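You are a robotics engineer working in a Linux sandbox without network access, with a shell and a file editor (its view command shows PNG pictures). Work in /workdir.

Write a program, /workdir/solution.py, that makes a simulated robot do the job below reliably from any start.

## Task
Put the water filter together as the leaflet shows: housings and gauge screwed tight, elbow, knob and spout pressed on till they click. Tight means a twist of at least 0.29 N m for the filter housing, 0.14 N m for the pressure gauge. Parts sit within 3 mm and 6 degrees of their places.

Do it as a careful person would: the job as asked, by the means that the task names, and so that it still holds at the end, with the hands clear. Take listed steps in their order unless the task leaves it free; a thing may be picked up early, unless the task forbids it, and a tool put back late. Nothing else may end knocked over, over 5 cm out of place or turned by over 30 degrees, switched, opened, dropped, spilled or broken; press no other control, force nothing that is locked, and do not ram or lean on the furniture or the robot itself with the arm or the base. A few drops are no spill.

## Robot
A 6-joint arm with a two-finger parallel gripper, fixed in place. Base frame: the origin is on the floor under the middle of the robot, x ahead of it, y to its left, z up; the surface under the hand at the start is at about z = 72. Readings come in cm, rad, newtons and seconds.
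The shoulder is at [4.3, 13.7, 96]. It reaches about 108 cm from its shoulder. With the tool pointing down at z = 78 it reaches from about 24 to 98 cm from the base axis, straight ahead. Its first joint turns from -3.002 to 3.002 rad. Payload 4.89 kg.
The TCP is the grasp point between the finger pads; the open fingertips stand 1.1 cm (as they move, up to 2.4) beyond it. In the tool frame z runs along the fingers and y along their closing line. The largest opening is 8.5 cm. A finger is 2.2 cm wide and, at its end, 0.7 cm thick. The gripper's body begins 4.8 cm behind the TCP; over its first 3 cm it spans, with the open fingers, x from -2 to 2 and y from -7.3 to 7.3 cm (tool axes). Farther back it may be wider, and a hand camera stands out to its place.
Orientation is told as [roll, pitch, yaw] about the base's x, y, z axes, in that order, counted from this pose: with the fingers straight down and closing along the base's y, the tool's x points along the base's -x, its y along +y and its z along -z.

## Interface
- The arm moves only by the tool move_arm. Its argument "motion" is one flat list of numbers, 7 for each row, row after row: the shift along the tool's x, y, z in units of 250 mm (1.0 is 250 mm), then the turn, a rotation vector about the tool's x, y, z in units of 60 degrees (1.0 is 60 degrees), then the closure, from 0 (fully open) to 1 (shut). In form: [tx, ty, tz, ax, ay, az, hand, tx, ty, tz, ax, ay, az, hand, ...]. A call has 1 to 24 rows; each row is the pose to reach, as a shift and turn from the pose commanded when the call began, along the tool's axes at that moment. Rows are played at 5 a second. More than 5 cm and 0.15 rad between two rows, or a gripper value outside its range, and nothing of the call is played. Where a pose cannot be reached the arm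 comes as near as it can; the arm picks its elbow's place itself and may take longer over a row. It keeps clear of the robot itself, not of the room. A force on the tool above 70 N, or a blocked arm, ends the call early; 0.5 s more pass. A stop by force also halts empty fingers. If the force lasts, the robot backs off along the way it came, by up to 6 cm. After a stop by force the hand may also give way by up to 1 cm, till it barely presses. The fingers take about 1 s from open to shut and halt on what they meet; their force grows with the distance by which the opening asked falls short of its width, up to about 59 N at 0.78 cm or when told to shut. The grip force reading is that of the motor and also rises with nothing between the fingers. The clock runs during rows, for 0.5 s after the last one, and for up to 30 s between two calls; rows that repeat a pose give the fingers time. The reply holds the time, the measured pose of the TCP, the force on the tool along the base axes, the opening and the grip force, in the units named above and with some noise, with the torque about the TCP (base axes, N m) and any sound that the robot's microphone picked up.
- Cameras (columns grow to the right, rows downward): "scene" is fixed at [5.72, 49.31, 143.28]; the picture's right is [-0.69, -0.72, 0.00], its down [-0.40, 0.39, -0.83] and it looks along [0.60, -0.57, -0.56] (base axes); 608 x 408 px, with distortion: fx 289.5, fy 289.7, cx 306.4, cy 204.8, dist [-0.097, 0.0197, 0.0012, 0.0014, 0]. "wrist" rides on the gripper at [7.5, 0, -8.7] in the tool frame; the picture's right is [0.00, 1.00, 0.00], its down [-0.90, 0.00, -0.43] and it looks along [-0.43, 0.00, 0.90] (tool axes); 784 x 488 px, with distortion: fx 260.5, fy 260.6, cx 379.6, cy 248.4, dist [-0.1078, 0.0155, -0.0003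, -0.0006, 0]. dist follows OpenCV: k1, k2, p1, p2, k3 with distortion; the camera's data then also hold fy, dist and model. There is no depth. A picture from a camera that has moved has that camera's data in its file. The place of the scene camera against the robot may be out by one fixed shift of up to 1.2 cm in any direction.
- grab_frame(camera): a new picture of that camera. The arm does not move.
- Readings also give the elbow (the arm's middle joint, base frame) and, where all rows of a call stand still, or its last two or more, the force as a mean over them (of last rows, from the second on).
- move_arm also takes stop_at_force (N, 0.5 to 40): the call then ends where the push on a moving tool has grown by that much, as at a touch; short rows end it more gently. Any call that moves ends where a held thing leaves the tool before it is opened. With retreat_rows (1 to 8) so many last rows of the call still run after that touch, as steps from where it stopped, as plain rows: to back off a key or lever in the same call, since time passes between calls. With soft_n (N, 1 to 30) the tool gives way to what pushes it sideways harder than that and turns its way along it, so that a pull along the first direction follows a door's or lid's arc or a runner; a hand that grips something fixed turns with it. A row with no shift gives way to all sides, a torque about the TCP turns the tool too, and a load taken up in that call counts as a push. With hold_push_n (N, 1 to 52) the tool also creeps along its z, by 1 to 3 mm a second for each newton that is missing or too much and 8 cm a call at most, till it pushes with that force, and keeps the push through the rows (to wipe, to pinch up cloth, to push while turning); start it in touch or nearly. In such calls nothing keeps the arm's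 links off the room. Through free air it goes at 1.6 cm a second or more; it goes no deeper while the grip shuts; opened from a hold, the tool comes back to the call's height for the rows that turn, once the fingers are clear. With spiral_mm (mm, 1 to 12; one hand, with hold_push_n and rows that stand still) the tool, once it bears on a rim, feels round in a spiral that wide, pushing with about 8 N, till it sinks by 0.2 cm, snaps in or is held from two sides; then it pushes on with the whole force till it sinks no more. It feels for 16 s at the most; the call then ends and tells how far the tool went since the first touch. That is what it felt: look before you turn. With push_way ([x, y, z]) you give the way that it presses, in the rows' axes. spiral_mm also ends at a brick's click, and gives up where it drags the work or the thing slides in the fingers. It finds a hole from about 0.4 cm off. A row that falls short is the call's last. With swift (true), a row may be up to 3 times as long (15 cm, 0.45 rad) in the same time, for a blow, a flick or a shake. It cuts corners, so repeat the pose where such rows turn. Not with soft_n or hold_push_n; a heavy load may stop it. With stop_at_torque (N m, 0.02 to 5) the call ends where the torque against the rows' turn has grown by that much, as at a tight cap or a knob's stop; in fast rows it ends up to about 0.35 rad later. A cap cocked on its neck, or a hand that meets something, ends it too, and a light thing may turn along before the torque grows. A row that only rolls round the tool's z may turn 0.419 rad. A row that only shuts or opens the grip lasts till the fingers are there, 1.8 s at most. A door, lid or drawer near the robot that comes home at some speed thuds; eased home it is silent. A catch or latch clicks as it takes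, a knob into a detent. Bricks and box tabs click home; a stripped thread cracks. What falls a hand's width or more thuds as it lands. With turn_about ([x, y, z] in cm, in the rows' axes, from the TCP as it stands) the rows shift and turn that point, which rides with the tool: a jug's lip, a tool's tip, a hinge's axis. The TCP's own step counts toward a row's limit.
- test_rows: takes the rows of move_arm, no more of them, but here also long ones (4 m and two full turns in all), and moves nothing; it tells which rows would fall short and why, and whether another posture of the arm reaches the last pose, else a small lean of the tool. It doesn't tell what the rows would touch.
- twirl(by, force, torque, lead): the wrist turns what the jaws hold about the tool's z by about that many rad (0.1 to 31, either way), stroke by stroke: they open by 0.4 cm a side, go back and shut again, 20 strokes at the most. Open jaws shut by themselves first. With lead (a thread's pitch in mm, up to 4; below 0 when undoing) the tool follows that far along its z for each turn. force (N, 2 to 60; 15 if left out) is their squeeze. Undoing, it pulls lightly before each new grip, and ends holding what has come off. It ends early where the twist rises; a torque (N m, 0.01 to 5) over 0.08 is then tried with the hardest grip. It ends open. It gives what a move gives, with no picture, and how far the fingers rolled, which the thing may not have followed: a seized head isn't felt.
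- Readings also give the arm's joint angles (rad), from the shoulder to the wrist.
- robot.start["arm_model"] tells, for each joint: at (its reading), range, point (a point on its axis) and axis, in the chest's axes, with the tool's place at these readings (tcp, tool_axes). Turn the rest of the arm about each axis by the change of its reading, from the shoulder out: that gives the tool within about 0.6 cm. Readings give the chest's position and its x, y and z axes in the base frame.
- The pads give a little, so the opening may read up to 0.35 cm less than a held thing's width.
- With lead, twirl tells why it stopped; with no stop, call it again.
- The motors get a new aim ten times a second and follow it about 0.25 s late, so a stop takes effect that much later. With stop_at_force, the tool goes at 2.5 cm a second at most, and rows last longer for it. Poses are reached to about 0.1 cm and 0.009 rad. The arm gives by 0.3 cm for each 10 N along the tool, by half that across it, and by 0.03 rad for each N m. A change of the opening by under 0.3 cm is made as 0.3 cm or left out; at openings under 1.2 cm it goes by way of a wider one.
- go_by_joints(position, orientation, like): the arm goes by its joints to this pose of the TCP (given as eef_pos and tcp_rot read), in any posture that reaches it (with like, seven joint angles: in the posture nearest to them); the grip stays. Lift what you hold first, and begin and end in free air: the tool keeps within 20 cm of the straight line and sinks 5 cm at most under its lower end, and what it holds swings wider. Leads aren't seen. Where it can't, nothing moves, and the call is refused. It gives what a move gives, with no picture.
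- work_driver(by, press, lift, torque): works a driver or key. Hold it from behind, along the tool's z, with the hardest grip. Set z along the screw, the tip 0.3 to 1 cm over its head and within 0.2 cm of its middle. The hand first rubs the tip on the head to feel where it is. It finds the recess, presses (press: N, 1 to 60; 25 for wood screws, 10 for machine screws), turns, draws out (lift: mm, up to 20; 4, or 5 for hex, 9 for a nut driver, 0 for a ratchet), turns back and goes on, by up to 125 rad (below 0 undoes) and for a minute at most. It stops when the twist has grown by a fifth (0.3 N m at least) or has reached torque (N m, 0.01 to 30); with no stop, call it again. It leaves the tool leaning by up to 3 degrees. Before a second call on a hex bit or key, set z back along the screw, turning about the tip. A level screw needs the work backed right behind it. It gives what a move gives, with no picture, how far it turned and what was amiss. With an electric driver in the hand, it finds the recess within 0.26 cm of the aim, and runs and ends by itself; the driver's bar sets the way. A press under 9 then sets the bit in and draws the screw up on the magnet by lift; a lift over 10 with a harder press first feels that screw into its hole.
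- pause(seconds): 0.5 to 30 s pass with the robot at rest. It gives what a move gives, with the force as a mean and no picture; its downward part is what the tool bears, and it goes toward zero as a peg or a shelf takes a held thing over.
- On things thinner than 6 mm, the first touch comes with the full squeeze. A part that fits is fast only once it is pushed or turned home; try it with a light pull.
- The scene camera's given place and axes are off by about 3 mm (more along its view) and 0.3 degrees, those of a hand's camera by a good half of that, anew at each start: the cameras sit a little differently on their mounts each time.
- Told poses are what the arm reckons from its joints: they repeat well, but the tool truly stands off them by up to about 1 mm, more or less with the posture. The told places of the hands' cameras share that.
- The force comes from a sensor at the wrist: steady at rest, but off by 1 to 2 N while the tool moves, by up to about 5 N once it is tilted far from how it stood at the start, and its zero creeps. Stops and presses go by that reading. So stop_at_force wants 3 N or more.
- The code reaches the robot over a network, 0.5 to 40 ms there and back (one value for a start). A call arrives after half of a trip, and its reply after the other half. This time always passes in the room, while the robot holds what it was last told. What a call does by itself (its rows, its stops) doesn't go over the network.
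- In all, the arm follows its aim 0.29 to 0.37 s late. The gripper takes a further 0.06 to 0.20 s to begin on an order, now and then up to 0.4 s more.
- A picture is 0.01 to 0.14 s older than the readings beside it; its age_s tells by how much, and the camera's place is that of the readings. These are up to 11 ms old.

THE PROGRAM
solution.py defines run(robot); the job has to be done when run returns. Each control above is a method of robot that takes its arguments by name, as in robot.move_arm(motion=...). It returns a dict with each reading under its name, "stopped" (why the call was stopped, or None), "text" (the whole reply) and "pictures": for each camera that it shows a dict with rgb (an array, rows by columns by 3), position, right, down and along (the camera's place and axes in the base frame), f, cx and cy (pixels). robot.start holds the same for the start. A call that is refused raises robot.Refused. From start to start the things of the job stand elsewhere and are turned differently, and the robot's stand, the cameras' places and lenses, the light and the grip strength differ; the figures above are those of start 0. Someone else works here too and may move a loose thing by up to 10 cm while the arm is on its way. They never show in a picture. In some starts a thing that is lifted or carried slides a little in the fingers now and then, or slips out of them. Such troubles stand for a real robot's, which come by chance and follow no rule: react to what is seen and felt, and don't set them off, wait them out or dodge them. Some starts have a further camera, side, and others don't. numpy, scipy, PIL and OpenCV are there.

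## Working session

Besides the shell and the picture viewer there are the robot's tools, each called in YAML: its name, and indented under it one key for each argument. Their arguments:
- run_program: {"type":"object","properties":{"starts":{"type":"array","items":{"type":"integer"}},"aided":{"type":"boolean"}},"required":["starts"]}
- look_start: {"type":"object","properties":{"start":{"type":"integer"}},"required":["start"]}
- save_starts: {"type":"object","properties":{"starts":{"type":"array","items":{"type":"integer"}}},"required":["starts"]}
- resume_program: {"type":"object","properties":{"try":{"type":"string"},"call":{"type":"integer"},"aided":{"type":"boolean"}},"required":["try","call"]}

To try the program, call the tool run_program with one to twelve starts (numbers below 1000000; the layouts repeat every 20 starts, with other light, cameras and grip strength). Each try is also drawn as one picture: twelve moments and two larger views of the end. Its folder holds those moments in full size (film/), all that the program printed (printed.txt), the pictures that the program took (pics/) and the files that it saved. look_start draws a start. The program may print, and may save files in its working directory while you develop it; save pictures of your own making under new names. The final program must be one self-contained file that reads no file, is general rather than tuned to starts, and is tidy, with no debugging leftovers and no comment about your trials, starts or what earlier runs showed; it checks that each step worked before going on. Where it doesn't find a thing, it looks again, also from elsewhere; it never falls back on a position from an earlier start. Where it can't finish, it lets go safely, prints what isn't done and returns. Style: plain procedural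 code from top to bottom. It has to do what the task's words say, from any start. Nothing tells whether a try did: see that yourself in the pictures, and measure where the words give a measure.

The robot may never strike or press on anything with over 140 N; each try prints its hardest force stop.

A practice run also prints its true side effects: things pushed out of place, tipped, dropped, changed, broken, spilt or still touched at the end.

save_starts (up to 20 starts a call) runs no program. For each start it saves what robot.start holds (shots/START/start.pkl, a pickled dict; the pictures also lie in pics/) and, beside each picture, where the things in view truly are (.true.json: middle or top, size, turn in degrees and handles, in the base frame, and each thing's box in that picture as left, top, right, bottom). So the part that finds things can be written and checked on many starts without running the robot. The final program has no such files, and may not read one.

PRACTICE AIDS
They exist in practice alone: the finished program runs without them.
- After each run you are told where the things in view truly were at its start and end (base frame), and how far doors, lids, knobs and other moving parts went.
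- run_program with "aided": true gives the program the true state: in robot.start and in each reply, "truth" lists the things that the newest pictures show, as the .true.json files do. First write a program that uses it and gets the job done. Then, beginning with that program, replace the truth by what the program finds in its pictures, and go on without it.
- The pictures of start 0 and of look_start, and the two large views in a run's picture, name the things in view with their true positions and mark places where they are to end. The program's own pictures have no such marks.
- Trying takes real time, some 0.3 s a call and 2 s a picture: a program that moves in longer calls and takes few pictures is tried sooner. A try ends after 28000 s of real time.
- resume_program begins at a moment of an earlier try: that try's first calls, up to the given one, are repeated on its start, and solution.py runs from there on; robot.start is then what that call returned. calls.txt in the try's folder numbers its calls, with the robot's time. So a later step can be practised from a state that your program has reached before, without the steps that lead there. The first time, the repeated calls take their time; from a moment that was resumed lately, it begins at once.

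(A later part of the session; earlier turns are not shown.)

```bash
cd /workdir && cat src/e_move.py src/g_grasp.py
```

```text
# ---------------------------------------------------------------- moving

ROWS_PER_CALL, ROW_SHIFT, ROW_TURN, ROW_ROLL = 24, 4.5, 0.14, 0.4
ABOVE_LOOSE_PARTS = 87.0


class Setback(Exception):
    """Something did not work out; the program recovers and tries the step again."""


def tool_pose(place, spin=0.0, lean=np.zeros(3)):
    return shift(*place) @ turn(lean) @ turn(spin * Z) @ DOWN


def lean_and_spin(pose):
    lean = unit(np.cross(-Z, pose[:3, 2])) * np.arccos(np.clip(-pose[2, 2], -1, 1))
    return lean, heading(turn(-lean) @ pose @ DOWN)


def leg(start, end, step=ROW_SHIFT):
    """Poses on the straight way, with the wrist rolling the way round that its joint allows."""
    (lean, spin), (end_lean, end_spin) = lean_and_spin(start), lean_and_spin(end)
    joints = posture(np.array([start, end]))
    sweep = np.diff(joints.pan - joints.roll)[0]
    sweep += wrap(end_spin - spin - sweep)
    way, tilt = end[:3, 3] - start[:3, 3], end_lean - lean
    count = int(max(np.linalg.norm(way) / step, (np.linalg.norm(tilt) + abs(sweep)) / ROW_TURN)) + 1
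    return np.array([tool_pose(start[:3, 3] + share * way, spin + share * sweep, lean + share * tilt)
                     for share in np.arange(1, count + 1) / count])


def note(reply):
    arm.reply = reply
    arm.measured = shift(*reply["eef_pos"]) @ turn(Rotation.from_euler("xyz", reply["tcp_rot"]).as_rotvec()) @ DOWN
    arm.heard += str(reply.get("heard", ""))
    return reply


def holding():
    return arm.reply["gripper_width"] > arm.opening + 0.12


def play(poses, **limits):
    """Sends the poses as rows. Returns whether they ran to their end, or False if one of the limits ended them."""
    for first in range(0, len(poses), ROWS_PER_CALL):
        chunk = np.array(poses[first:first + ROWS_PER_CALL])
        steps = np.linalg.inv(arm.pose) @ chunk
        rows = np.c_[steps[:, :3, 3] / 25, Rotation.from_matrix(steps[:, :3, :3]).as_rotvec() / (np.pi / 3),
                     np.full(len(steps), 1 - arm.opening / FULL_OPENING)]
        reply = note(arm.robot.move_arm(motion=rows.ravel().tolist(), **limits))
        fell_short = "out of reach" in reply["text"]
        arm.pose = arm.measured if reply["stopped"] or fell_short or "hold_push_n" in limits else chunk[-1]
        if arm.held and not holding():
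            arm.held = None
            raise Setback("the part slipped out of the fingers")
        if "left the tool" in (reply["stopped"] or ""):
            return play(leg(arm.pose, poses[-1], 1.0), **limits)
        if fell_short or (reply["stopped"] and not limits):
            raise Setback(reply["stopped"] or "a pose was out of reach")
        if reply["stopped"]:
            return False
    return True


def move(goal, step=ROW_SHIFT):
    play(leg(arm.pose, goal, step))


def settle(goal):
    """Goes to a pose in free air and takes out what the arm stands off it."""
    play([*leg(arm.pose, goal), goal])
    if np.linalg.norm(arm.measured[:3, 3] - goal[:3, 3]) > 0.1 or abs(arm.measured - goal)[:3, :3].max() > 0.01:
        arm.pose = arm.measured
        play([*leg(arm.pose, goal), goal])


def feel(goal, force=4.0, step=0.15):
    """Moves gently toward the goal. Returns whether the tool met something on the way."""
    return not play(leg(arm.pose, goal, step), stop_at_force=force)


def press_down(poses, force, **limits):
    """Plays the poses while the tool bears straight down with this force."""
    play(poses, hold_push_n=force, push_way=(-arm.pose[2, :3]).tolist(), **limits)


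def upward_force():
    return arm.reply["contact_force"][2]


def ease_off(zero, rest):
    """Rises till the tool presses down with no more than the given force."""
    if upward_force() - zero > rest + 1.5:
        move(shift(z=0.03 * (upward_force() - zero - rest)) @ arm.pose)


def set_opening(opening):
    if abs(opening - arm.opening) > 0.01:
        arm.opening = opening
        play([arm.pose])


def floors():
    return [block((*world.low, 0), (*world.high, TABLE))] + [tray[0] for tray in world.trays] + base_solids()[:1]


def obstacles(but=None):
    (front, right), (back, left) = world.low, world.high
    walls = [block((front - 50, right - 20, 0), (back + 20, right + 0.7, 200)),
             block((back - 0.3, right, 0), (back + 20, left + 50, 200))]
    parts = [part for part in world.parts if part is not but and part is not arm.held]
    return (walls + world.leaflet + [solid for tray in world.trays for solid in tray[1:]] + base_solids()[1:]
            + solids_of(parts + [part for part in fitted() if part.kind not in ["seal"]]))


def moving_spheres(opening, part=None):
    """Spheres on the hand and points on the part that it holds, in the tool frame."""
    load = outline_points(placed(part.grip, SHAPES[part.kind])) if part else np.zeros((0, 3))
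    load = load[::len(load) // 150 + 1]
    return np.vstack([hand_spheres(round(opening, 1)), np.c_[load, np.zeros(len(load))]])


def places_of(spheres, poses):
    return np.einsum("nij,kj->nki", poses[:, :3, :3], spheres[:, :3]) + poses[:, None, :3, 3]


def clearance(poses, spheres, solids):
    """For each pose the least gap between the arm and the solids; far below zero where it is out of reach."""
    joints = posture(poses)
    gaps = np.c_[distance(places_of(spheres, poses), solids, 7.0) - spheres[:, 3],
                 distance(joints.links, solids) - LINK_RADII - 1]
    return np.where(joints.reachable, gaps.min(1), -9)


def routes(start, goal):
    """The plain ways over the top, each a list of waypoints."""
    return [[goal]] + [[shift(*max(height - end[2, 3], 0) * Z - pull * unit((end[:3, 3] - SHOULDER) * (1, 1, 0))) @ end
                        for end in (start, goal)] + [goal]
                       for height, pull in product((80, 83, 87, 91, 95, 99, 103, 107), (0, 6, 14))]


def roundabout_route(start, goal):
    up, down = (shift(*CHANCE.uniform((-6, -4, 0), (1, 6, 16)) * (CHANCE.random() < 0.5 or Z)) for _ in range(2))
    return [up @ start, tool_pose(CHANCE.uniform((50, -15, 96), (75, 25, 112)), CHANCE.uniform(-2, 2)), down @ goal, goal]


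def travel(goal):
    """Goes to the goal by the cheapest of the routes that keep clear of all that is known.

    The empty hand goes high over the loose parts; a part is carried low, with room below it in case it slides.
    """
    spheres, solids = moving_spheres(arm.reply["gripper_width"], arm.held), obstacles() + floors()
    least = min(0.8, clearance(np.array([arm.pose, goal]), spheres, solids).min() - 0.15)
    plain, best_cost, best = routes(arm.pose, goal), np.inf, None
    for index, route in enumerate(plain + [roundabout_route(arm.pose, goal) for _ in range(200)]):
        if best and index >= len(plain):
            break
        poses = np.vstack([[arm.pose]] + [leg(a, b, 1.5) for a, b in zip([arm.pose] + route, route)])
        steps, joints = np.diff(poses[:, :3, 3], axis=0), posture(poses)
        lowest = (places_of(spheres, poses)[1:, :, 2] - spheres[:, 3]).min(1)
        toll = 0.1 * (lowest - TABLE) if arm.held else 3 * (lowest < ABOVE_LOOSE_PARTS)
        cost = np.linalg.norm(steps, axis=1).sum() + toll @ np.linalg.norm(steps[:, :2], axis=1)
        if cost < best_cost and joints.reachable[1:].all() and abs(np.diff(joints.roll)).max() < 1:
            gaps = clearance(poses[1:], spheres, solids)
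            cost += 6 * np.maximum((4.5 if arm.held else 2.5) - gaps, 0).sum()
            if cost < best_cost and gaps.min() > max(least, -1):
                best_cost, best = cost, route
    if best is None:
        raise Setback("no clear way was found")
    for waypoint in best[:-1]:
        if abs(waypoint - arm.pose).max() > 0.01:
            move(waypoint, 3.0 if arm.held else ROW_SHIFT)
    settle(goal)


# ---------------------------------------------------------------- grasping

MOST_TILT = 57 * DEG
APPROACH, LIFT, PUSH = 5.0, 3.0, 3.3
LEANS = np.array([0, 12, -12, 24, -24, 35, -35, 45, -45, 55, -55]) * DEG


def handle(point, width, squeeze, tube_axis=None, closing=None, cost=0.0, depth=1.1, slack=1.3, aside=0.0):
    """A place to grip: across a tube from any side, or along one closing line.

    depth counts from the fingertips and aside from the middle of the pads. A pinch takes just the very tips.
    """
    return SimpleNamespace(point=np.array(point, float), width=width, grip=max(width - squeeze, 0), opening=width + slack,
                           tube_axis=tube_axis, closing=closing, cost=cost, depth=depth, aside=aside, pinch=depth < 0.3)


HANDLES = {
    "seal": [handle(out * 2.53 + 0.25 * Z, 0.8, 0.8, closing=out, depth=0.17, slack=1.0) for out in circle(16)]
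            + [handle(out * 2.53 + 0.25 * Z, 0.8, 0.8, np.cross(Z, out), depth=0.5, slack=0.9) for out in circle(16)],
    "housing": [handle(height * Z, 5.6, 0.6, Z, cost=cost)
                for height, cost in ((11.3, 0.2), (9.3, 0), (3.6, 0.3), (1.6, 0.4))],
    "gauge": [handle(2.4 * Z, 4.0, 0.45, Z)],
    "knob": [handle(1.3 * Z, 3.0, 0.9, Z)],
    "elbow": [handle((0.65, 0, 2.4), 3.3, 0.9, closing=X), handle(1.8 * Z, 2.0, 0.9, closing=Y, cost=3.0)]
             + [handle(point, width, 0.9, closing=closing, cost=1.5 + abs(aside), slack=0.75, aside=aside)
                for point, width, closing in (((0.65, 0, 2.4), 3.3, X), (1.6 * Z, 3.2, Z)) for aside in (-0.7, 0, 0.7)],
    "spout": [handle(10.4 * Z, 1.0, 1.0, closing=Y, slack=2.4), handle(1.6 * Z, 2.2, 0.9, Z)]
             + [handle(height * Z, 1.0, 1.0, Z, cost=height / 4) for height in (4.8, 7.5)]
             + [handle((a + b) / 2, 1.0, 1.0, unit(b - a), cost=2.5) for a, b in zip(HOOK[1::2], HOOK[2::2])],
    **{kind: [handle(8.4 * Z, 3.9, 0.4, Z), handle(7.0 * Z, 3.9, 0.4, Z, cost=0.2)] for kind in CARTRIDGES},
}


def awkwardness(poses):
    joints, tilt = posture(poses), np.arccos(np.clip(-poses[:, 2, 2], -1, 1))
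    cost = 0.8 * tilt ** 2 + 0.06 * abs(joints.roll) + ramp(abs(joints.roll), 2.4, 3.0) + ramp(-joints.bend, -0.6, -0.3)
    return np.where(joints.reachable & (tilt < MOST_TILT), cost, np.inf)


def alike(pose, other):
    """Whether two tool poses put the fingers in about the same places."""
    return np.linalg.norm((pose - other)[:3, 3]) < 1.8 and abs(pose[:3, 1] @ other[:3, 1]) > 0.92


def grasps(part, holds):
    """All ways to hold the part where it is, the handiest first."""
    found = []
    for hold in holds:
        if hold.closing is None:
            axis = part.pose[:3, :3] @ hold.tube_axis
            level = unit(np.cross(axis, Z if abs(axis[2]) < 0.97 else world.base[:3, 0]))
            closings = [turn(angle * axis)[:3, :3] @ level for angle in YAWS]
        else:
            closings = [sign * part.pose[:3, :3] @ hold.closing for sign in (1, -1)]
        for closing, lean in product(closings, LEANS[:1] if hold.pinch else LEANS):
            if abs(closing[2]) < 0.7:
                along = turn(lean * closing)[:3, :3] @ unit(closing * closing[2] - Z)
                pose = shift(*apply(part.pose, hold.point))
                pose[:3, :3] = np.transpose([np.cross(closing, along), closing, along])
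                pose = pose @ shift(hold.aside, 0, hold.depth - tip_depth(hold.width))
                up = unit(Z - closing * closing[2])
                found += [SimpleNamespace(hold=hold, pose=shift(*rise * up) @ pose, cost=hold.cost + rise + closing[2] ** 2)
                          for rise in ((0,) if part.kind == "seal" else (0, 0.25, 0.5, 0.75, 1.0))]
    for grasp, cost in zip(found, awkwardness(np.array([grasp.pose for grasp in found])) if found else []):
        grasp.cost += cost + 2 * sum(alike(grasp.pose, failed) for failed in world.failed_grasps)
        grasp.relative = np.linalg.inv(part.pose) @ grasp.pose
    return sorted((grasp for grasp in found if grasp.cost < np.inf), key=lambda grasp: grasp.cost)


def crampedness(pose, hold, rise, solids):
    """Cost of the open hand's way along its fingers to this pose, and of the closed hand's way straight up from it."""
    opened, closed = moving_spheres(hold.opening), moving_spheres(hold.width)
    if min(clearance(pose[None], spheres, floors())[0] for spheres in (opened, closed)) < 0.04:
        return np.inf
    gap = clearance(np.array([pose @ shift(z=-back) for back in np.linspace(0, APPROACH, 4)]), opened, solids).min()
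    if gap > 0.2:
        gap = min(gap, clearance(np.array([shift(z=up) @ pose for up in np.linspace(0, rise, 4)]), closed, solids).min())
    return 3 * max(1.3 - gap, 0) ** 2 if gap > 0.2 else np.inf


def plan(part, goals, rise=LIFT, most_lean=np.pi, handles=slice(None)):
    """The best grasp that is clear both where the part is and at one of the goal poses, with that goal; or None."""
    solids, own = obstacles(but=part), solids_of([part])
    shape = outline_points(SHAPES[part.kind])
    goals = np.array([goal for goal in goals if distance(apply(goal, shape) + 0.3 * Z, solids, 1.0).min() > 0.1]).reshape(-1, 4, 4)
    best_cost, best = np.inf, None
    for grasp in grasps(part, HANDLES[part.kind][handles]) if len(goals) else []:
        if grasp.cost > best_cost - 0.1:
            break
        lean = np.arccos(np.clip(-grasp.relative[2, 2], -1, 1))
        costs = awkwardness(goals @ grasp.relative) + (3 * lean if most_lean < np.pi else 0) + grasp.cost
        if lean > most_lean or costs.min() > best_cost - 0.1:
            continue
        way = np.array([grasp.pose @ shift(z=-back) for back in (0, 1.5, 3)])
        if clearance(way, moving_spheres(grasp.hold.opening), own).min() < 0.15:
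            continue
        costs += crampedness(grasp.pose, grasp.hold, LIFT, solids)
        for index in np.argsort(costs):
            if not costs[index] < best_cost - 0.1:
                break
            cost = costs[index] + crampedness(goals[index] @ grasp.relative, grasp.hold, rise, solids)
            if cost < best_cost:
                best_cost, best = cost, (grasp, goals[index])
    return best


def back_away(length=APPROACH):
    move(arm.pose @ shift(z=-length))


def pick(part, grasp, views):
    set_opening(grasp.hold.opening)
    world.failed_grasps.append(grasp.pose)
    view, planned = look_from(grasp.pose @ shift(z=-APPROACH)), part.pose
    if not still_there(part, views, view):
        part.pose = planned
        if all(np.linalg.norm(centre(part) - place) > 0.6 for place in world.doubted_places):
            world.doubted_places.append(centre(part))
            world.failed_grasps.pop()
            raise Setback(f"the {part.kind} seems to have moved")
    moved = shift(*centre(part) - apply(planned, middle(part.kind)))
    if part.kind not in KEYED:
        swing = Rotation.align_vectors([part.pose[:3, 2]], [planned[:3, 2]])[0].as_rotvec()
        part.pose = about(centre(part), swing) @ moved @ planned
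    pose = part.pose @ grasp.relative
    if not posture(np.array([pose @ shift(z=-APPROACH), shift(z=LIFT) @ pose])).reachable.all():
        pose = moved @ grasp.pose
    settle(pose @ shift(z=-APPROACH))
    zero, extra = upward_force(), 0.35 if grasp.hold.pinch else 0.0
    if feel(pose @ shift(z=-1.0), 5.0, 0.5) or feel(pose @ shift(z=extra), 3.5, 0.15):
        if apply(np.linalg.inv(pose), arm.pose[:3, 3])[2] < -0.4:
            back_away()
            raise Setback(f"the fingers met something on their way to the {part.kind}")
    ease_off(zero, 0.5)
    set_opening(grasp.hold.grip)
    if not (holding() and abs(arm.reply["gripper_width"] - grasp.hold.width) < 0.5):
        set_opening(grasp.hold.opening)
        back_away()
        raise Setback(f"the {part.kind} was not gripped")
    world.failed_grasps.clear()
    part.grip, part.hold = np.linalg.inv(arm.measured) @ part.pose, grasp.hold
    part.grip[1, 3] -= apply(part.grip, grasp.hold.point)[1]
    arm.held, arm.heard = part, ""
    part.seen_grip, _ = grip_seen(look(), part.grip, np.array([0.3, 0, 0.3]), 0.06, 1.0)


def lift():
    move(shift(z=LIFT) @ arm.pose, 1.5)


def grip_seen(view, guess, slack, swing, reach):
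    """Where the picture has the held part in the tool frame, and how surely; it moves only in the plane of the pads."""
    spread, name = np.r_[slack + 0.003, 0.001, swing, 0.001], guise(arm.held)
    pose, support = fit_shape(CUES[name], view.tool @ guess, [view], [view.hand], spread, reach, view.tool[:3, :3])
    return np.linalg.inv(view.tool) @ pose, support + agreement(PATCHES[name], pose, [view], [view.hand])


def check_grip(view):
    """Takes account of it if the held part has clearly slid down in the fingers since the last picture of it."""
    part, down = arm.held, unit(-view.tool[2, :3] * (1, 0, 1))
    fits = [grip_seen(view, shift(*drop * down) @ part.seen_grip, 0.1 * abs(down) + (0.04, 0, 0.04), 0.02, 0.25)
            for drop in np.arange(0, 4.1, 0.4)]
    seen, merit = max(fits, key=lambda fit: fit[1])
    if merit > max(fits[0][1] + 0.27, 0.65) and part.kind != "spout":
        drop = (apply(seen, middle(part.kind)) - apply(part.seen_grip, middle(part.kind))) @ down
        part.grip, part.seen_grip = shift(*drop * down) @ part.grip, seen


def holding_at(pose):
    """The tool pose that puts the held part at this pose."""
    return pose @ np.linalg.inv(arm.held.grip)


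def let_go(opening=None, retreat=APPROACH):
    part, arm.held = arm.held, None
    part.pose = arm.measured @ part.grip
    set_opening(opening or part.hold.opening)
    if retreat:
        back_away(retreat)


def set_down(goal):
    """Stands or lays the held part on the table."""
    lift()
    check_grip(look_from(holding_at(shift(z=LIFT) @ goal)))
    settle(holding_at(shift(z=LIFT) @ goal))
    if not feel(holding_at(shift(z=0.8) @ goal), 4.0, 0.5):
        feel(holding_at(shift(z=-1.5) @ goal), 3.0, 0.1)
    let_go()


def push_clear(part):
    """Pushes a low part a little way toward more room with the shut fingertips. Tells whether it could."""
    own, solids, spheres = solids_of([part]), obstacles(but=part), moving_spheres(0)
    points, body = outline_points(own), outline_points(own[:1])
    top, bottom = body[:, 2].max(), body[:, 2].min()
    hands = np.array([tool_pose(body.mean(0) * (1, 1, 0) + height * Z, spin, lean) @ shift(z=-tip_depth(0))
                      for height in (top - 0.8, max(top - 1.4, bottom + 0.5), (top + bottom) / 2)
                      for spin in YAWS for lean in [0 * X, *circle(8) * 20 * DEG, *circle(8) * 40 * DEG]])
    ways = circle(16) * PUSH
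    room = sum(distance(points + share * ways[:, None], solids + floors()[-1:]).min(1) for share in (0.3, 0.6, 1))
    room -= 3 * np.maximum(np.linalg.norm((centre(part) + ways - SHOULDER)[:, :2], axis=1) - 88, 0)
    for way in ways[np.argsort(-room + CHANCE.normal(0, 0.3, len(ways)))[:7]] if top < TABLE + 7 else []:
        poses = hands.copy()
        for _ in range(30):
            poses[clearance(poses, spheres, own) < 0.3, :3, 3] -= 0.3 * unit(way)
        gaps = np.min([clearance(shift(*offset) @ poses, spheres, solids + floors())
                       for offset in (0 * Z, way / 2, way, 2 * Z, APPROACH * Z)], 0)
        stand_off = np.linalg.norm((poses - hands)[:, :3, 3], axis=1)
        costs = np.where(gaps > 0.2, awkwardness(poses) + 0.3 / np.maximum(gaps, 0.2) + stand_off, np.inf)
        if costs.min() < np.inf:
            pose = poses[costs.argmin()]
            set_opening(0)
            travel(shift(z=APPROACH) @ pose)
            if feel(pose, 4.0, 0.3):
                move(shift(z=0.15) @ arm.pose)
            feel(shift(*way) @ arm.pose, 6.0, 0.3)
            move(shift(*APPROACH * Z - 0.2 * way) @ arm.pose)
            part.pose = shift(*0.8 * way) @ part.pose
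            return True
    return False


def free_places(part):
    """A few places on the bare table with room around them, near the middle of the arm's range.

    A part that is only moved out of the way goes well away from those that are wanted now.
    """
    points = grid(np.arange(48, world.high[0] - 12, 2), np.arange(world.low[1] + 18, world.high[1] - 12, 2), [TABLE])
    points = points.reshape(-1, 3)
    room = distance(points + 0.3 * Z, obstacles(but=part) + floors()[1:], 11.0)
    wanted = [other for other in world.parts if part.kind != other.kind == STEPS[len(world.done)].kind]
    room = np.minimum(room, distance(points, solids_of(wanted), 20.0) - 9)
    rating = np.where(room > 5, room - 0.4 * np.linalg.norm(points - (60, 5, TABLE), axis=1), -99)
    places = []
    while len(places) < 4 and rating.max() > -99:
        places.append(points[rating.argmax()])
        rating[np.linalg.norm(points - places[-1], axis=1) < 7] = -99
    return places


def table_poses(part, rests, yaws):
    return [shift(*place) @ resting(part.kind, rest, yaw) for place, rest, yaw in product(free_places(part), rests, yaws)]


def moved_poses(part):
    """Poses on free places in which the part rests just as it did."""
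    return table_poses(part, [shift(*-part.pose[:3, 3]) @ part.pose], YAWS[::2])


def put_away():
    """Sets the held part down on a free place, or else where it was taken from."""
    part, goals = arm.held, moved_poses(arm.held)
    costs = [awkwardness(holding_at(goal)[None])[0] + crampedness(holding_at(goal), part.hold, LIFT, obstacles())
             for goal in goals]
    set_down((goals + [part.pose])[np.argmin(costs + [99])])
```

```bash
cd /workdir && cat src/d_find.py; cat stress.py | tail -90
```

```text
# ---------------------------------------------------------------- finding things

CELL = 0.4
UPRIGHT, FLIPPED, LYING = np.eye(4), turn(np.pi * X), turn(np.pi / 2 * X)
RESTS = {
    "seal": [UPRIGHT],
    "housing": [UPRIGHT, LYING],
    "gauge": [UPRIGHT, turn(55 * DEG * X), LYING, FLIPPED],
    "knob": [UPRIGHT, LYING],
    "elbow": [LYING, LYING.T, UPRIGHT, FLIPPED, turn(65 * DEG * Y)],
    "spout": [LYING, LYING.T],
    **{kind: [UPRIGHT, LYING] for kind in CARTRIDGES},
}
FINDING_ORDER = ["softener", "knob", "elbow", "housing", "carbon", "seal", "sediment", "gauge", "spout"]
KEYED = ("elbow", "spout")
SAME_BOTH_WAYS = ["seal"] + CARTRIDGES
LEAST_MERIT = {"spout": 0.6, "gauge": 0.85, "carbon": 0.9}
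ROUND_AND_STANDING = ["knob", "gauge"] + CARTRIDGES
LIFTS = {"seal": (0.0, 0.6, 1.4, 3.5), "spout": (0.2, 0.9, 3.8)}
SPOUT_PIECES = [slice(0, 1), slice(1, 2), slice(2, 6), slice(6, None)]
DARK, LIGHT = np.array([0, -1.0, 0]), np.array([0, 1.0, 0])
DIAL = [post(1.75, 3.38, 3.4)]
BORES = [post(0.7, 10.48, 10.5), post(0.7, 0.02, 0)]
CUES = {
    "seal": [(SHAPES["seal"], DARK)],
    "housing": [([post(2.7, 0, 12.8)], np.array([-3.5, 2.8, 0.7]))],
    "gauge": [(SHAPES["gauge"][:1], DARK), (DIAL, LIGHT)],
    "knob": [(SHAPES["knob"], np.array([0.3, -1, 0]))],
    "elbow": [(SHAPES["elbow"], np.array([-1.0, 0, 0.3]))],
    "spout": [(SHAPES["spout"], np.array([0.3, -2.2, 2.8]))],
    "sediment": [(SHAPES["sediment"], None), (BORES, DARK)],
    "carbon": [(SHAPES["carbon"], DARK)],
    "softener": [(SHAPES["softener"], np.array([0.25, 0, -1])), (BORES, DARK)],
}
PATCHES = {kind: [(solids, kind)] for kind, solids in SHAPES.items()}
PATCHES["gauge"] = [(SHAPES["gauge"][:1], "dark"), (DIAL, "pale")]

# Raised off the table, the chrome spout mirrors it and shows only by its streaks.
CUES["raised spout"], PATCHES["raised spout"] = [(SHAPES["spout"], None)], [(SHAPES["spout"], "edge")]


def guise(part):
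    return "raised spout" if part.kind == "spout" and (part.pose[2, 2] > 0.9 or part is arm.held) else part.kind


def layer(low, high, height):
    return grid(np.arange(low[0], high[0], CELL), np.arange(low[1], high[1], CELL), [height])[:, :, 0]


def stencil(solids, height, border=1.2):
    """A pattern that answers to the solids' cross-section standing out from what lies around it."""
    reach = (np.ceil((abs(outline_points(solids)[:, :2]).max() + border) / CELL) + 0.01) * CELL
    gap = distance(layer((-reach, -reach), (reach, reach), height), solids)
    inside, around = ramp(-gap, -0.15, 0.15), 1.0 * ((gap > 0.35) & (gap < border))
    return (inside / inside.sum() - around / around.sum()).astype(np.float32)


def respond(image, pattern):
    return cv2.filter2D(image, -1, pattern, borderType=cv2.BORDER_CONSTANT)


def best_cell(scores, points):
    index = np.unravel_index(scores.argmax(), scores.shape)
    return scores[index], points[index].copy()


def find_flat(cues, points):
    """Score and pose of a large thing that stands about square to the robot; a cue is an image, solids and a height."""
    best = []
    for yaw in np.arange(-14, 15, 2) * DEG:
        scores = sum(respond(image, stencil(placed(turn(yaw * Z), solids), height)) for image, solids, height in cues)
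        score, (x, y, _) = best_cell(scores, points)
        best.append((score, shift(x, y) @ turn(yaw * Z)))
    return max(best, key=lambda item: item[0])


def find_base(views):
    points, masks = layer((35, -45), (110, 45), BASE_TOP), [view.hand for view in views]
    image, _ = fuse(views, [np.clip(tones(view)[0], -0.6, 0.6) for view in views], masks, points)
    _, pose = find_flat([(image, BASE_BODY, BASE_TOP), (-0.7 * image, BASE_MARKS[:4], BASE_TOP)], points)
    return fit_base(pose, views, 1.0)[0]


def fit_base(pose, views, reach, calibrate=False):
    """Fits the base by its marks that are still bare and by the parts that cover the others."""
    covered = [step.kind for step in world.done]
    cues = [([mark for mark, kind in zip(BASE_MARKS, [*PORTS, *CARTRIDGES]) if kind not in covered], DARK)]
    cues += [(placed(step.home, solids), mix) for step in world.done if step.kind in PORTS
             for solids, mix in CUES[step.kind]]
    studs = placed(pose, [stud for stud, kind in zip(BASE_STUDS, PORTS) if kind not in covered])
    masks = [blind_mask(view, studs, 1) for view in views]
    return fit_shape(cues, pose, views, masks, [1, 1, 1e-4, 1e-5, 1e-5, 0.1], reach, calibrate=calibrate)


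def contrast(views, inner, outer):
    """Colour steps between pairs of points, taken over the views that see both; the first tone keeps its sign."""
    total = count = 0
    for view in views:
        a, b = project(view, inner), project(view, outer)
        free = (sample(view.hand, a, 1) == 0) & (sample(view.hand, b, 1) == 0)
        steps = np.stack([sample(tone, a) - sample(tone, b) for tone in tones(view)], -1)
        total = total + (np.clip(steps * (1, 4, 4), -0.5, 0.5) * free[..., None]).sum(-2)
        count = count + free.sum(-1)
    return total / (count[..., None] + 5)


def find_room(views):
    """The table stands in a corner of two walls, and the leaflet leans on the back one."""
    base_x, base_y = world.base[:2, 3]
    lefts = base_y + np.arange(28, 60, 0.25)
    edge = grid(base_x + np.arange(-30, 15), lefts, [TABLE])[:, :, 0].swapaxes(0, 1)
    corner = edge - TABLE_WIDTH * Y
    steps = contrast(views, edge - 0.5 * Y, edge + 0.5 * Y)[:, 0] + contrast(views, corner - 1.5 * Y, corner)[:, 0]
    left = lefts[steps.argmax()]

    slope = np.array([LEAFLET_LEAN, 0, LEAFLET_HEIGHT])
    feet = grid(base_x + np.arange(4, 20, 0.25), base_y + np.arange(-10, 20, 0.25), [TABLE])
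    line = feet + np.linspace(0.03, 0.6, 14)[:, None] * slope
    steps = sum(contrast(views, line + side * (LEAFLET_WIDTH / 2 - 0.3) * Y,
                         line + side * (LEAFLET_WIDTH / 2 + 0.3) * Y)[..., 0] for side in (-1, 1))
    foot, half = best_cell(steps, feet[:, :, 0])[1], LEAFLET_WIDTH / 2
    face = placed(turn(np.arctan2(LEAFLET_LEAN, LEAFLET_HEIGHT) * Y),
                  [block((-0.2, -half, 0), (0.5, half, np.linalg.norm(slope)))])
    world.leaflet = placed(shift(*foot), face + [block((0, -half, 0), (LEAFLET_DEPTH, half, 0.5))])
    back = foot[0] + LEAFLET_DEPTH
    world.low, world.high = np.array([back - TABLE_DEPTH, left - TABLE_WIDTH]), np.array([back, left])


def find_trays(views):
    """One tray lies on each side of the base; the right one has pegs."""
    points = layer(world.low - 3, world.high + 3, TABLE + 1.2)
    masks = [blind_mask(view, world.leaflet + base_solids()) for view in views]
    beige, edges = (fuse(views, [likeness(view, kind) for view in views], masks, points)[0] for kind in ("tray", "edge"))
    world.trays = []
    for side, extras in ((1, []), (-1, TRAY_PEGS)):
        on_side = (side * (points[..., 1] - world.base[1, 3]) > 0) & (points[..., 1] > world.low[1] + 1)
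        cues = [(beige * on_side, TRAY[:1], TABLE + 0.3), (2 * edges * on_side, TRAY[1:], TABLE + 1.2)]
        score, pose = find_flat(cues, points)
        if score > 0.4:
            world.trays.append(placed(pose, TRAY + extras))


def resting(kind, rest, yaw):
    """Pose of a part that rests this way at height zero, with its middle over the origin."""
    pose = turn(yaw * Z) @ rest @ shift(*-middle(kind))
    return shift(z=-lowest_point(kind, pose)) @ pose


@lru_cache(maxsize=None)
def stencils(kind, rest_index):
    """For each turn of a resting part: its pose and patterns, each with a height and a look, that must all answer."""
    rest = RESTS[kind][rest_index]
    round_from_above = kind not in KEYED and abs(rest[2, 2]) > 0.9
    full = 2 * np.pi if kind in KEYED + ("gauge",) else np.pi
    found = []
    for yaw in [0.0] if round_from_above else np.arange(0, full, (6 if kind in ("spout", "housing") else 12) * DEG):
        pose = resting(kind, rest, yaw)
        solids = placed(pose, SHAPES[kind])
        top, level = outline_points(solids)[:, 2].max(), solids[0][0][2, 3]
        if kind == "spout":
            pieces = [(solids[cut], 0.5 if top < 8 else solids[cut][0][0][2, 3], kind) for cut in SPOUT_PIECES]
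        elif kind == "gauge" and rest_index == 0:
            pieces = [(placed(pose, DIAL), 3.39, "white"), (solids, level, "gauge")]
        elif kind == "gauge":
            pieces = [(solids[:1], level, "gauge"), (solids[1:], solids[1][0][2, 3], "brass")]
        else:
            pieces = [(solids, height, kind) for height in (top * np.array([0.15, 0.45, 0.75, 0.97]) if top > 8 else [level])]
        found.append((pose, [(round(height, 1), look, stencil(piece, height)) for piece, height, look in pieces]))
    return found


def floor_under(points):
    """Height of the table, of a tray's floor or of the base below each point."""
    level = points * (1, 1, 0) + (TABLE + 0.3) * Z
    on_tray, on_base = (distance(level, solids) < -0.25 for solids in ([tray[0] for tray in world.trays], base_solids()[:1]))
    return np.where(on_base, BASE_TOP, TABLE + 0.6 * on_tray)


def proposals(kind, views, masks, low, high):
    """The likeliest poses of a part of that kind within the bounds, a few for each way it can rest."""
    points = layer(low - 8, high + 8, TABLE)
    floor = floor_under(points)
    within = ((points[..., :2] >= low) & (points[..., :2] <= high)).all(-1) & (distance(points, world.leaflet) > 1)
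    slices, found = {}, []
    for rest_index, lift in product(range(len(RESTS[kind])), LIFTS.get(kind, (0.3, 3.5))):
        allowed = within & ((floor == BASE_TOP) == (lift > 3))
        for pose, patterns in stencils(kind, rest_index) if allowed.any() else []:
            scores = 0
            for height, look, pattern in patterns:
                if (lift + height, look) not in slices:
                    images = [likeness(view, look) for view in views]
                    slices[lift + height, look] = fuse(views, images, masks, points + (lift + height) * Z)[0]
                scores = scores + np.sqrt(np.maximum(respond(slices[lift + height, look], pattern), 0)) / len(patterns)
            scores = scores ** 2 * allowed
            for _ in range(2):
                score, place = best_cell(scores, points)
                scores[np.linalg.norm(points - place, axis=-1) < 4] = 0
                place[2] = TABLE + lift if kind in LIFTS else floor_under(place)
                found.append((score, rest_index, shift(*place) @ pose))
    found.sort(key=lambda item: -item[0])
    kept = []
    for score, rest_index, pose in found:
        rivals = [other for _, index, other in kept if index == rest_index]
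        if score > max(0.4 * found[0][0], 0.05) and len(rivals) < 3 and not any(
                abs(pose - other)[:3, :3].max() < 0.5 and abs(pose - other)[:3, 3].max() < 3 for other in rivals):
            kept.append((score, rest_index, pose))
    return [(score, pose) for score, _, pose in kept]


@lru_cache(maxsize=None)
def probes(kind):
    """Fifty points inside a part and fifty just around it, given from its middle."""
    span = abs(outline_points(SHAPES[kind]) - middle(kind)).max(0) + 1.2
    points = CHANCE.uniform(-span, span, (20000, 3))
    gap = distance(points + middle(kind), SHAPES[kind])
    return np.vstack([points[gap < -0.1][:50], points[(gap > 0.5) & (gap < 1.2)][:50]])


def tumbled_proposals(kind, views, masks, low, high):
    """The likeliest poses of a part that may lean on something in any way: random poses are sifted and shaken."""
    layers = [layer(low - 8, high + 8, height) for height in np.arange(TABLE - 2 * CELL, TABLE + 14, CELL)]
    images, supports = [likeness(view, kind) for view in views], floors() + base_solids()[1:] + world.leaflet
    shown = np.stack([fuse(views, images, masks, points, 1.0)[0] for points in layers], 2)
    gaps = np.stack([distance(points, supports, 3.0) for points in layers], 2)
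    points, odds = np.stack(layers, 2).reshape(-1, 3), (shown ** 4 * (gaps > 0) * (gaps < 3)).ravel() + 1e-9
    turns = Rotation.from_quat(CHANCE.normal(size=(18000, 4)))
    places = CHANCE.choice(points, len(turns), p=odds / odds.sum()) - turns.apply(CHANCE.choice(probes(kind)[:50], len(turns)))
    for shake in (0.5, 0.4, 0.3, 0.2, 0.15, 0.1, 0.05, 0):
        cells = (np.einsum("nij,kj->ink", turns.as_matrix(), probes(kind)) + (places - points[0]).T[..., None]) / CELL
        values = map_coordinates(shown, cells, order=1, mode="nearest")
        contact = map_coordinates(gaps, cells[..., :50], order=1, mode="nearest").min(1)
        scores = values[:, :50].mean(1) - values[:, 50:].mean(1) - 0.3 * np.maximum(abs(contact - 0.3) - 0.3, 0)
        scores -= ((places[:, :2] < low) | (places[:, :2] > high)).any(1)
        order, chosen, axes = np.argsort(-scores), [], turns.apply(Z)
        while len(order) and len(chosen) < (300 * shake or 5):
            chosen.append(order[0])
            order = order[(np.linalg.norm(places[order] - places[order[0]], axis=1) > 1.5) | (axes[order] @ axes[order[0]] < 0.8)]
        kin = np.repeat(chosen, 60)
        jolts = CHANCE.normal(0, shake, (2, len(kin), 3)) * (np.arange(len(kin)) % 60 > 0)[:, None]
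        places, turns = places[kin] + jolts[0], Rotation.from_rotvec(jolts[1] * 2 / abs(probes(kind)).max()) * turns[kin]
    poses = [shift(*place) @ turn(vector) for place, vector in zip(places[::60], turns.as_rotvec()[::60])]
    poses = [pose @ FLIPPED if kind in SAME_BOTH_WAYS and pose[2, 2] < 0 else pose for pose in poses]
    return [(score - 0.15, pose @ shift(*-middle(kind))) for score, pose in zip(scores[chosen], poses)]


def hiding(view, targets, solids):
    """Those of the solids that stand between the camera and the target points."""
    eye = camera_pose(view)[:3, 3]
    sight = targets + np.arange(1.5, 25, 0.7)[:, None, None] * unit(eye - targets)
    return [solid for solid in solids if distance(sight, [solid]).min() < 0.2]


def masks_for(part, views, others):
    targets = outline_points(solids_of([part]))
    targets = targets[::len(targets) // 24 + 1]
    return [blind_mask(view, hiding(view, targets, others)) for view in views]


def fit_resting(part, views, others, reach):
    """Fits a part that rests somewhere and rates how well it explains the pictures."""
    masks = masks_for(part, views, others)
    level = abs(part.pose[2, 2]) > 0.99 and part.kind != "spout"
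    height, tilt = (0.3, 0.05) if part.kind == "seal" or not level else (0.04, 0.003)
    part.pose, part.support = fit_shape(CUES[guise(part)], part.pose, views, masks, [2, 2, height, tilt, tilt, 0.3], reach)
    part.score = agreement(PATCHES[guise(part)], part.pose, views, masks)
    return part.support + part.score


def tint_evidence(housing, views, masks):
    """Above zero if the housing's mouth is at the end where its pose has it: the open end is the less tinted."""
    redness = []
    for height in (0.0, 12.9):
        values = []
        for view, mask in zip(views, masks):
            points = apply(housing.pose, circle(12) * 1.2 + height * Z)
            if abs(unit(camera_pose(view)[:3, 3] - points[0]) @ housing.pose[:3, 2]) > 0.25:
                pixels = project(view, points)
                values += list(sample(tones(view)[1], pixels)[sample(mask, pixels, 1) == 0])
        if len(values) < 5:
            return 0.0
        redness.append(np.median(values))
    return redness[0] - redness[1]


def hole_evidence(knob, views, masks):
    """Above zero if the knob's mouth is at the end where its pose has it: the open end is dark in the middle."""
    evidence = 0.0
    for (view, mask), (height, side) in product(zip(views, masks), ((0.0, -1), (2.2, 1))):
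        facing = side * unit(camera_pose(view)[:3, 3] - apply(knob.pose, height * Z)) @ knob.pose[:3, 2]
        rings = [project(view, apply(knob.pose, circle(12) * radius + height * Z)) for radius in (0.25, 0.95)]
        if facing > 0.25 and not sample(mask, rings[1], 1).any():
            inner, outer = (np.median(sample(colours(view)[0], ring)) for ring in rings)
            evidence += side * facing * (max(inner / outer, 0.7) - 0.9)
    return evidence


MOUTH_EVIDENCE = {"housing": tint_evidence, "knob": hole_evidence}


def borders():
    """The table's open edges and its joints with the walls."""
    (front, right), (back, left) = world.low, world.high
    rim = [(front, right, TABLE), (front, left, TABLE), (back, left, TABLE), (back, right, TABLE)]
    return tube(rim[:3], 3.5) + tube(rim[2:] + rim[:1], 0.7)


def find_part(kind, views, others, low, high, leniency=0.0, hints=()):
    """The best part of that kind within the bounds that is none of the others, or None.

    The base, with its marks and shiny studs, is searched only if the part is nowhere else. After setbacks with
    this kind of part, leaning poses are tried as well, and a less convincing find will do.
    """
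    setbacks = world.setbacks if kind == STEPS[len(world.done)].kind else 0
    least = LEAST_MERIT.get(kind, 1.0) * (1 - max(leniency, 0.07 * (setbacks - 1)))
    low, high = np.maximum(low, world.low + (7, 1)), np.minimum(high, world.high - 1)
    fixed = world.leaflet + base_solids()[1:] + solids_of(others + fitted())
    body, marks, clutter = base_solids()[:1], placed(world.base, BASE_MARKS), borders() if kind == "spout" else []
    parts = []
    for search, blind in [(tumbled_proposals, marks)] * (setbacks > 0) + [(proposals, body), (proposals, marks)]:
        masks = [blind_mask(view, fixed + blind, 3) | blind_mask(view, clutter, 1) for view in views]
        found = search(kind, views, masks, low, high)
        if search is proposals:
            found += [(max([0.3] + [score for score, _ in found]), hint) for hint in hints]
        for score, pose in found:
            part = SimpleNamespace(kind=kind, pose=pose)
            part.merit = score + fit_resting(part, views, fixed + body, 1.5 if kind == "housing" else 0.8)
            part.merit -= 0.2 * (kind in ROUND_AND_STANDING and part.pose[2, 2] < 0.95)
            parts += [part] if part.merit > least else []
        if parts and search is proposals:
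            return max(parts, key=lambda part: part.merit)
    return None


"""dev only: the hand itself opens once in each step, to practise the recovery"""
import sys; sys.path.insert(0,'/workdir')
from harness import *
ARMED=[False]; RNG=[None]; real_play=sol.play; CARRY=[False]
def play(poses,**limits):
    if ARMED[0] and arm.held and not limits and CARRY[0] and len(poses)>1:
        hit=np.nonzero(RNG[0].random(len(poses))<1/14)[0]
        if len(hit) and hit[0]<20:
            k=hit[0]; ARMED[0]=False; part=arm.held
            chunk=np.array([poses[min(i,len(poses)-1)] for i in range(k+3)]); steps=np.linalg.inv(arm.pose)@chunk
            wide=min(part.hold.width+1.2,8.5)
            rows=np.c_[steps[:,:3,3]/25,Rotation.from_matrix(steps[:,:3,:3]).as_rotvec()/(np.pi/3),[1-(arm.opening if i<k else wide)/8.5 for i in range(len(steps))]]
            log('DROP',part.kind,f2(apply(chunk[k]@part.grip,middle(part.kind))))
            sol.note(arm.robot.move_arm(motion=rows.ravel().tolist())); arm.pose=arm.measured; arm.opening=wide; arm.held=None
            raise Setback('dropped on purpose')
    return real_play(poses,**limits)
sol.play=play
def carrying(name):
    f=getattr(sol,name)
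    def g(*a,**k):
        CARRY[0]=True
        try: return f(*a,**k)
        finally: CARRY[0]=False
    setattr(sol,name,g)
carrying('travel'); carrying('lift')
def run(robot):
    t0=time.time(); out=[]
    RNG[0]=np.random.default_rng(int(robot.start['pictures']['wrist']['f']*1000) if 'pictures' in robot.start else int(time.time()*1000)%100000)
    try:
        sol.begin(Spy(robot)); need=True
        while len(world.done)<13:
            step=STEPS[len(world.done)]; ARMED[0]=True; world.setbacks=0
            while world.setbacks<5:
                try:
                    if world.setbacks or need:
                        sol.withdraw(); sol.survey(); need=False
                        T=[t for t in TRUTH.get('now',[]) if NAME[step.kind] in t['name']]
                        if world.setbacks: log('TRUE',[(t['centre'],t['tilt']) for t in T],'FOUND',[f2(centre(p)) for p in world.parts if p.kind==step.kind])
                    sol.do_step(step); break
                except (Setback,robot.Refused) as e:
                    log('PRINT',step.kind,e); world.setbacks+=1
            out.append('%s%d'%(step.kind[:4],world.setbacks))
            if world.setbacks==5:
                log('GAVEUP',step.kind); ARMED[0]=False
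                if step.kind in ('seal','housing'): break
                try: sol.withdraw()
                except Setback: pass
                world.done.append(step); world.seat_tried=False; world.parts=[]; need=True
        sol.withdraw(); sol.travel(tool_pose(REST_PLACE)); sol.look()
    except Exception as e:
        log(traceback.format_exc()[-1500:]); print(repr(e))
    print(' '.join(out),N['calls'],N['pics'],'cpu %.0f'%time.process_time(),'wall %.0f'%(time.time()-t0),'rss',__import__('resource').getrusage(0).ru_maxrss//1024)
```

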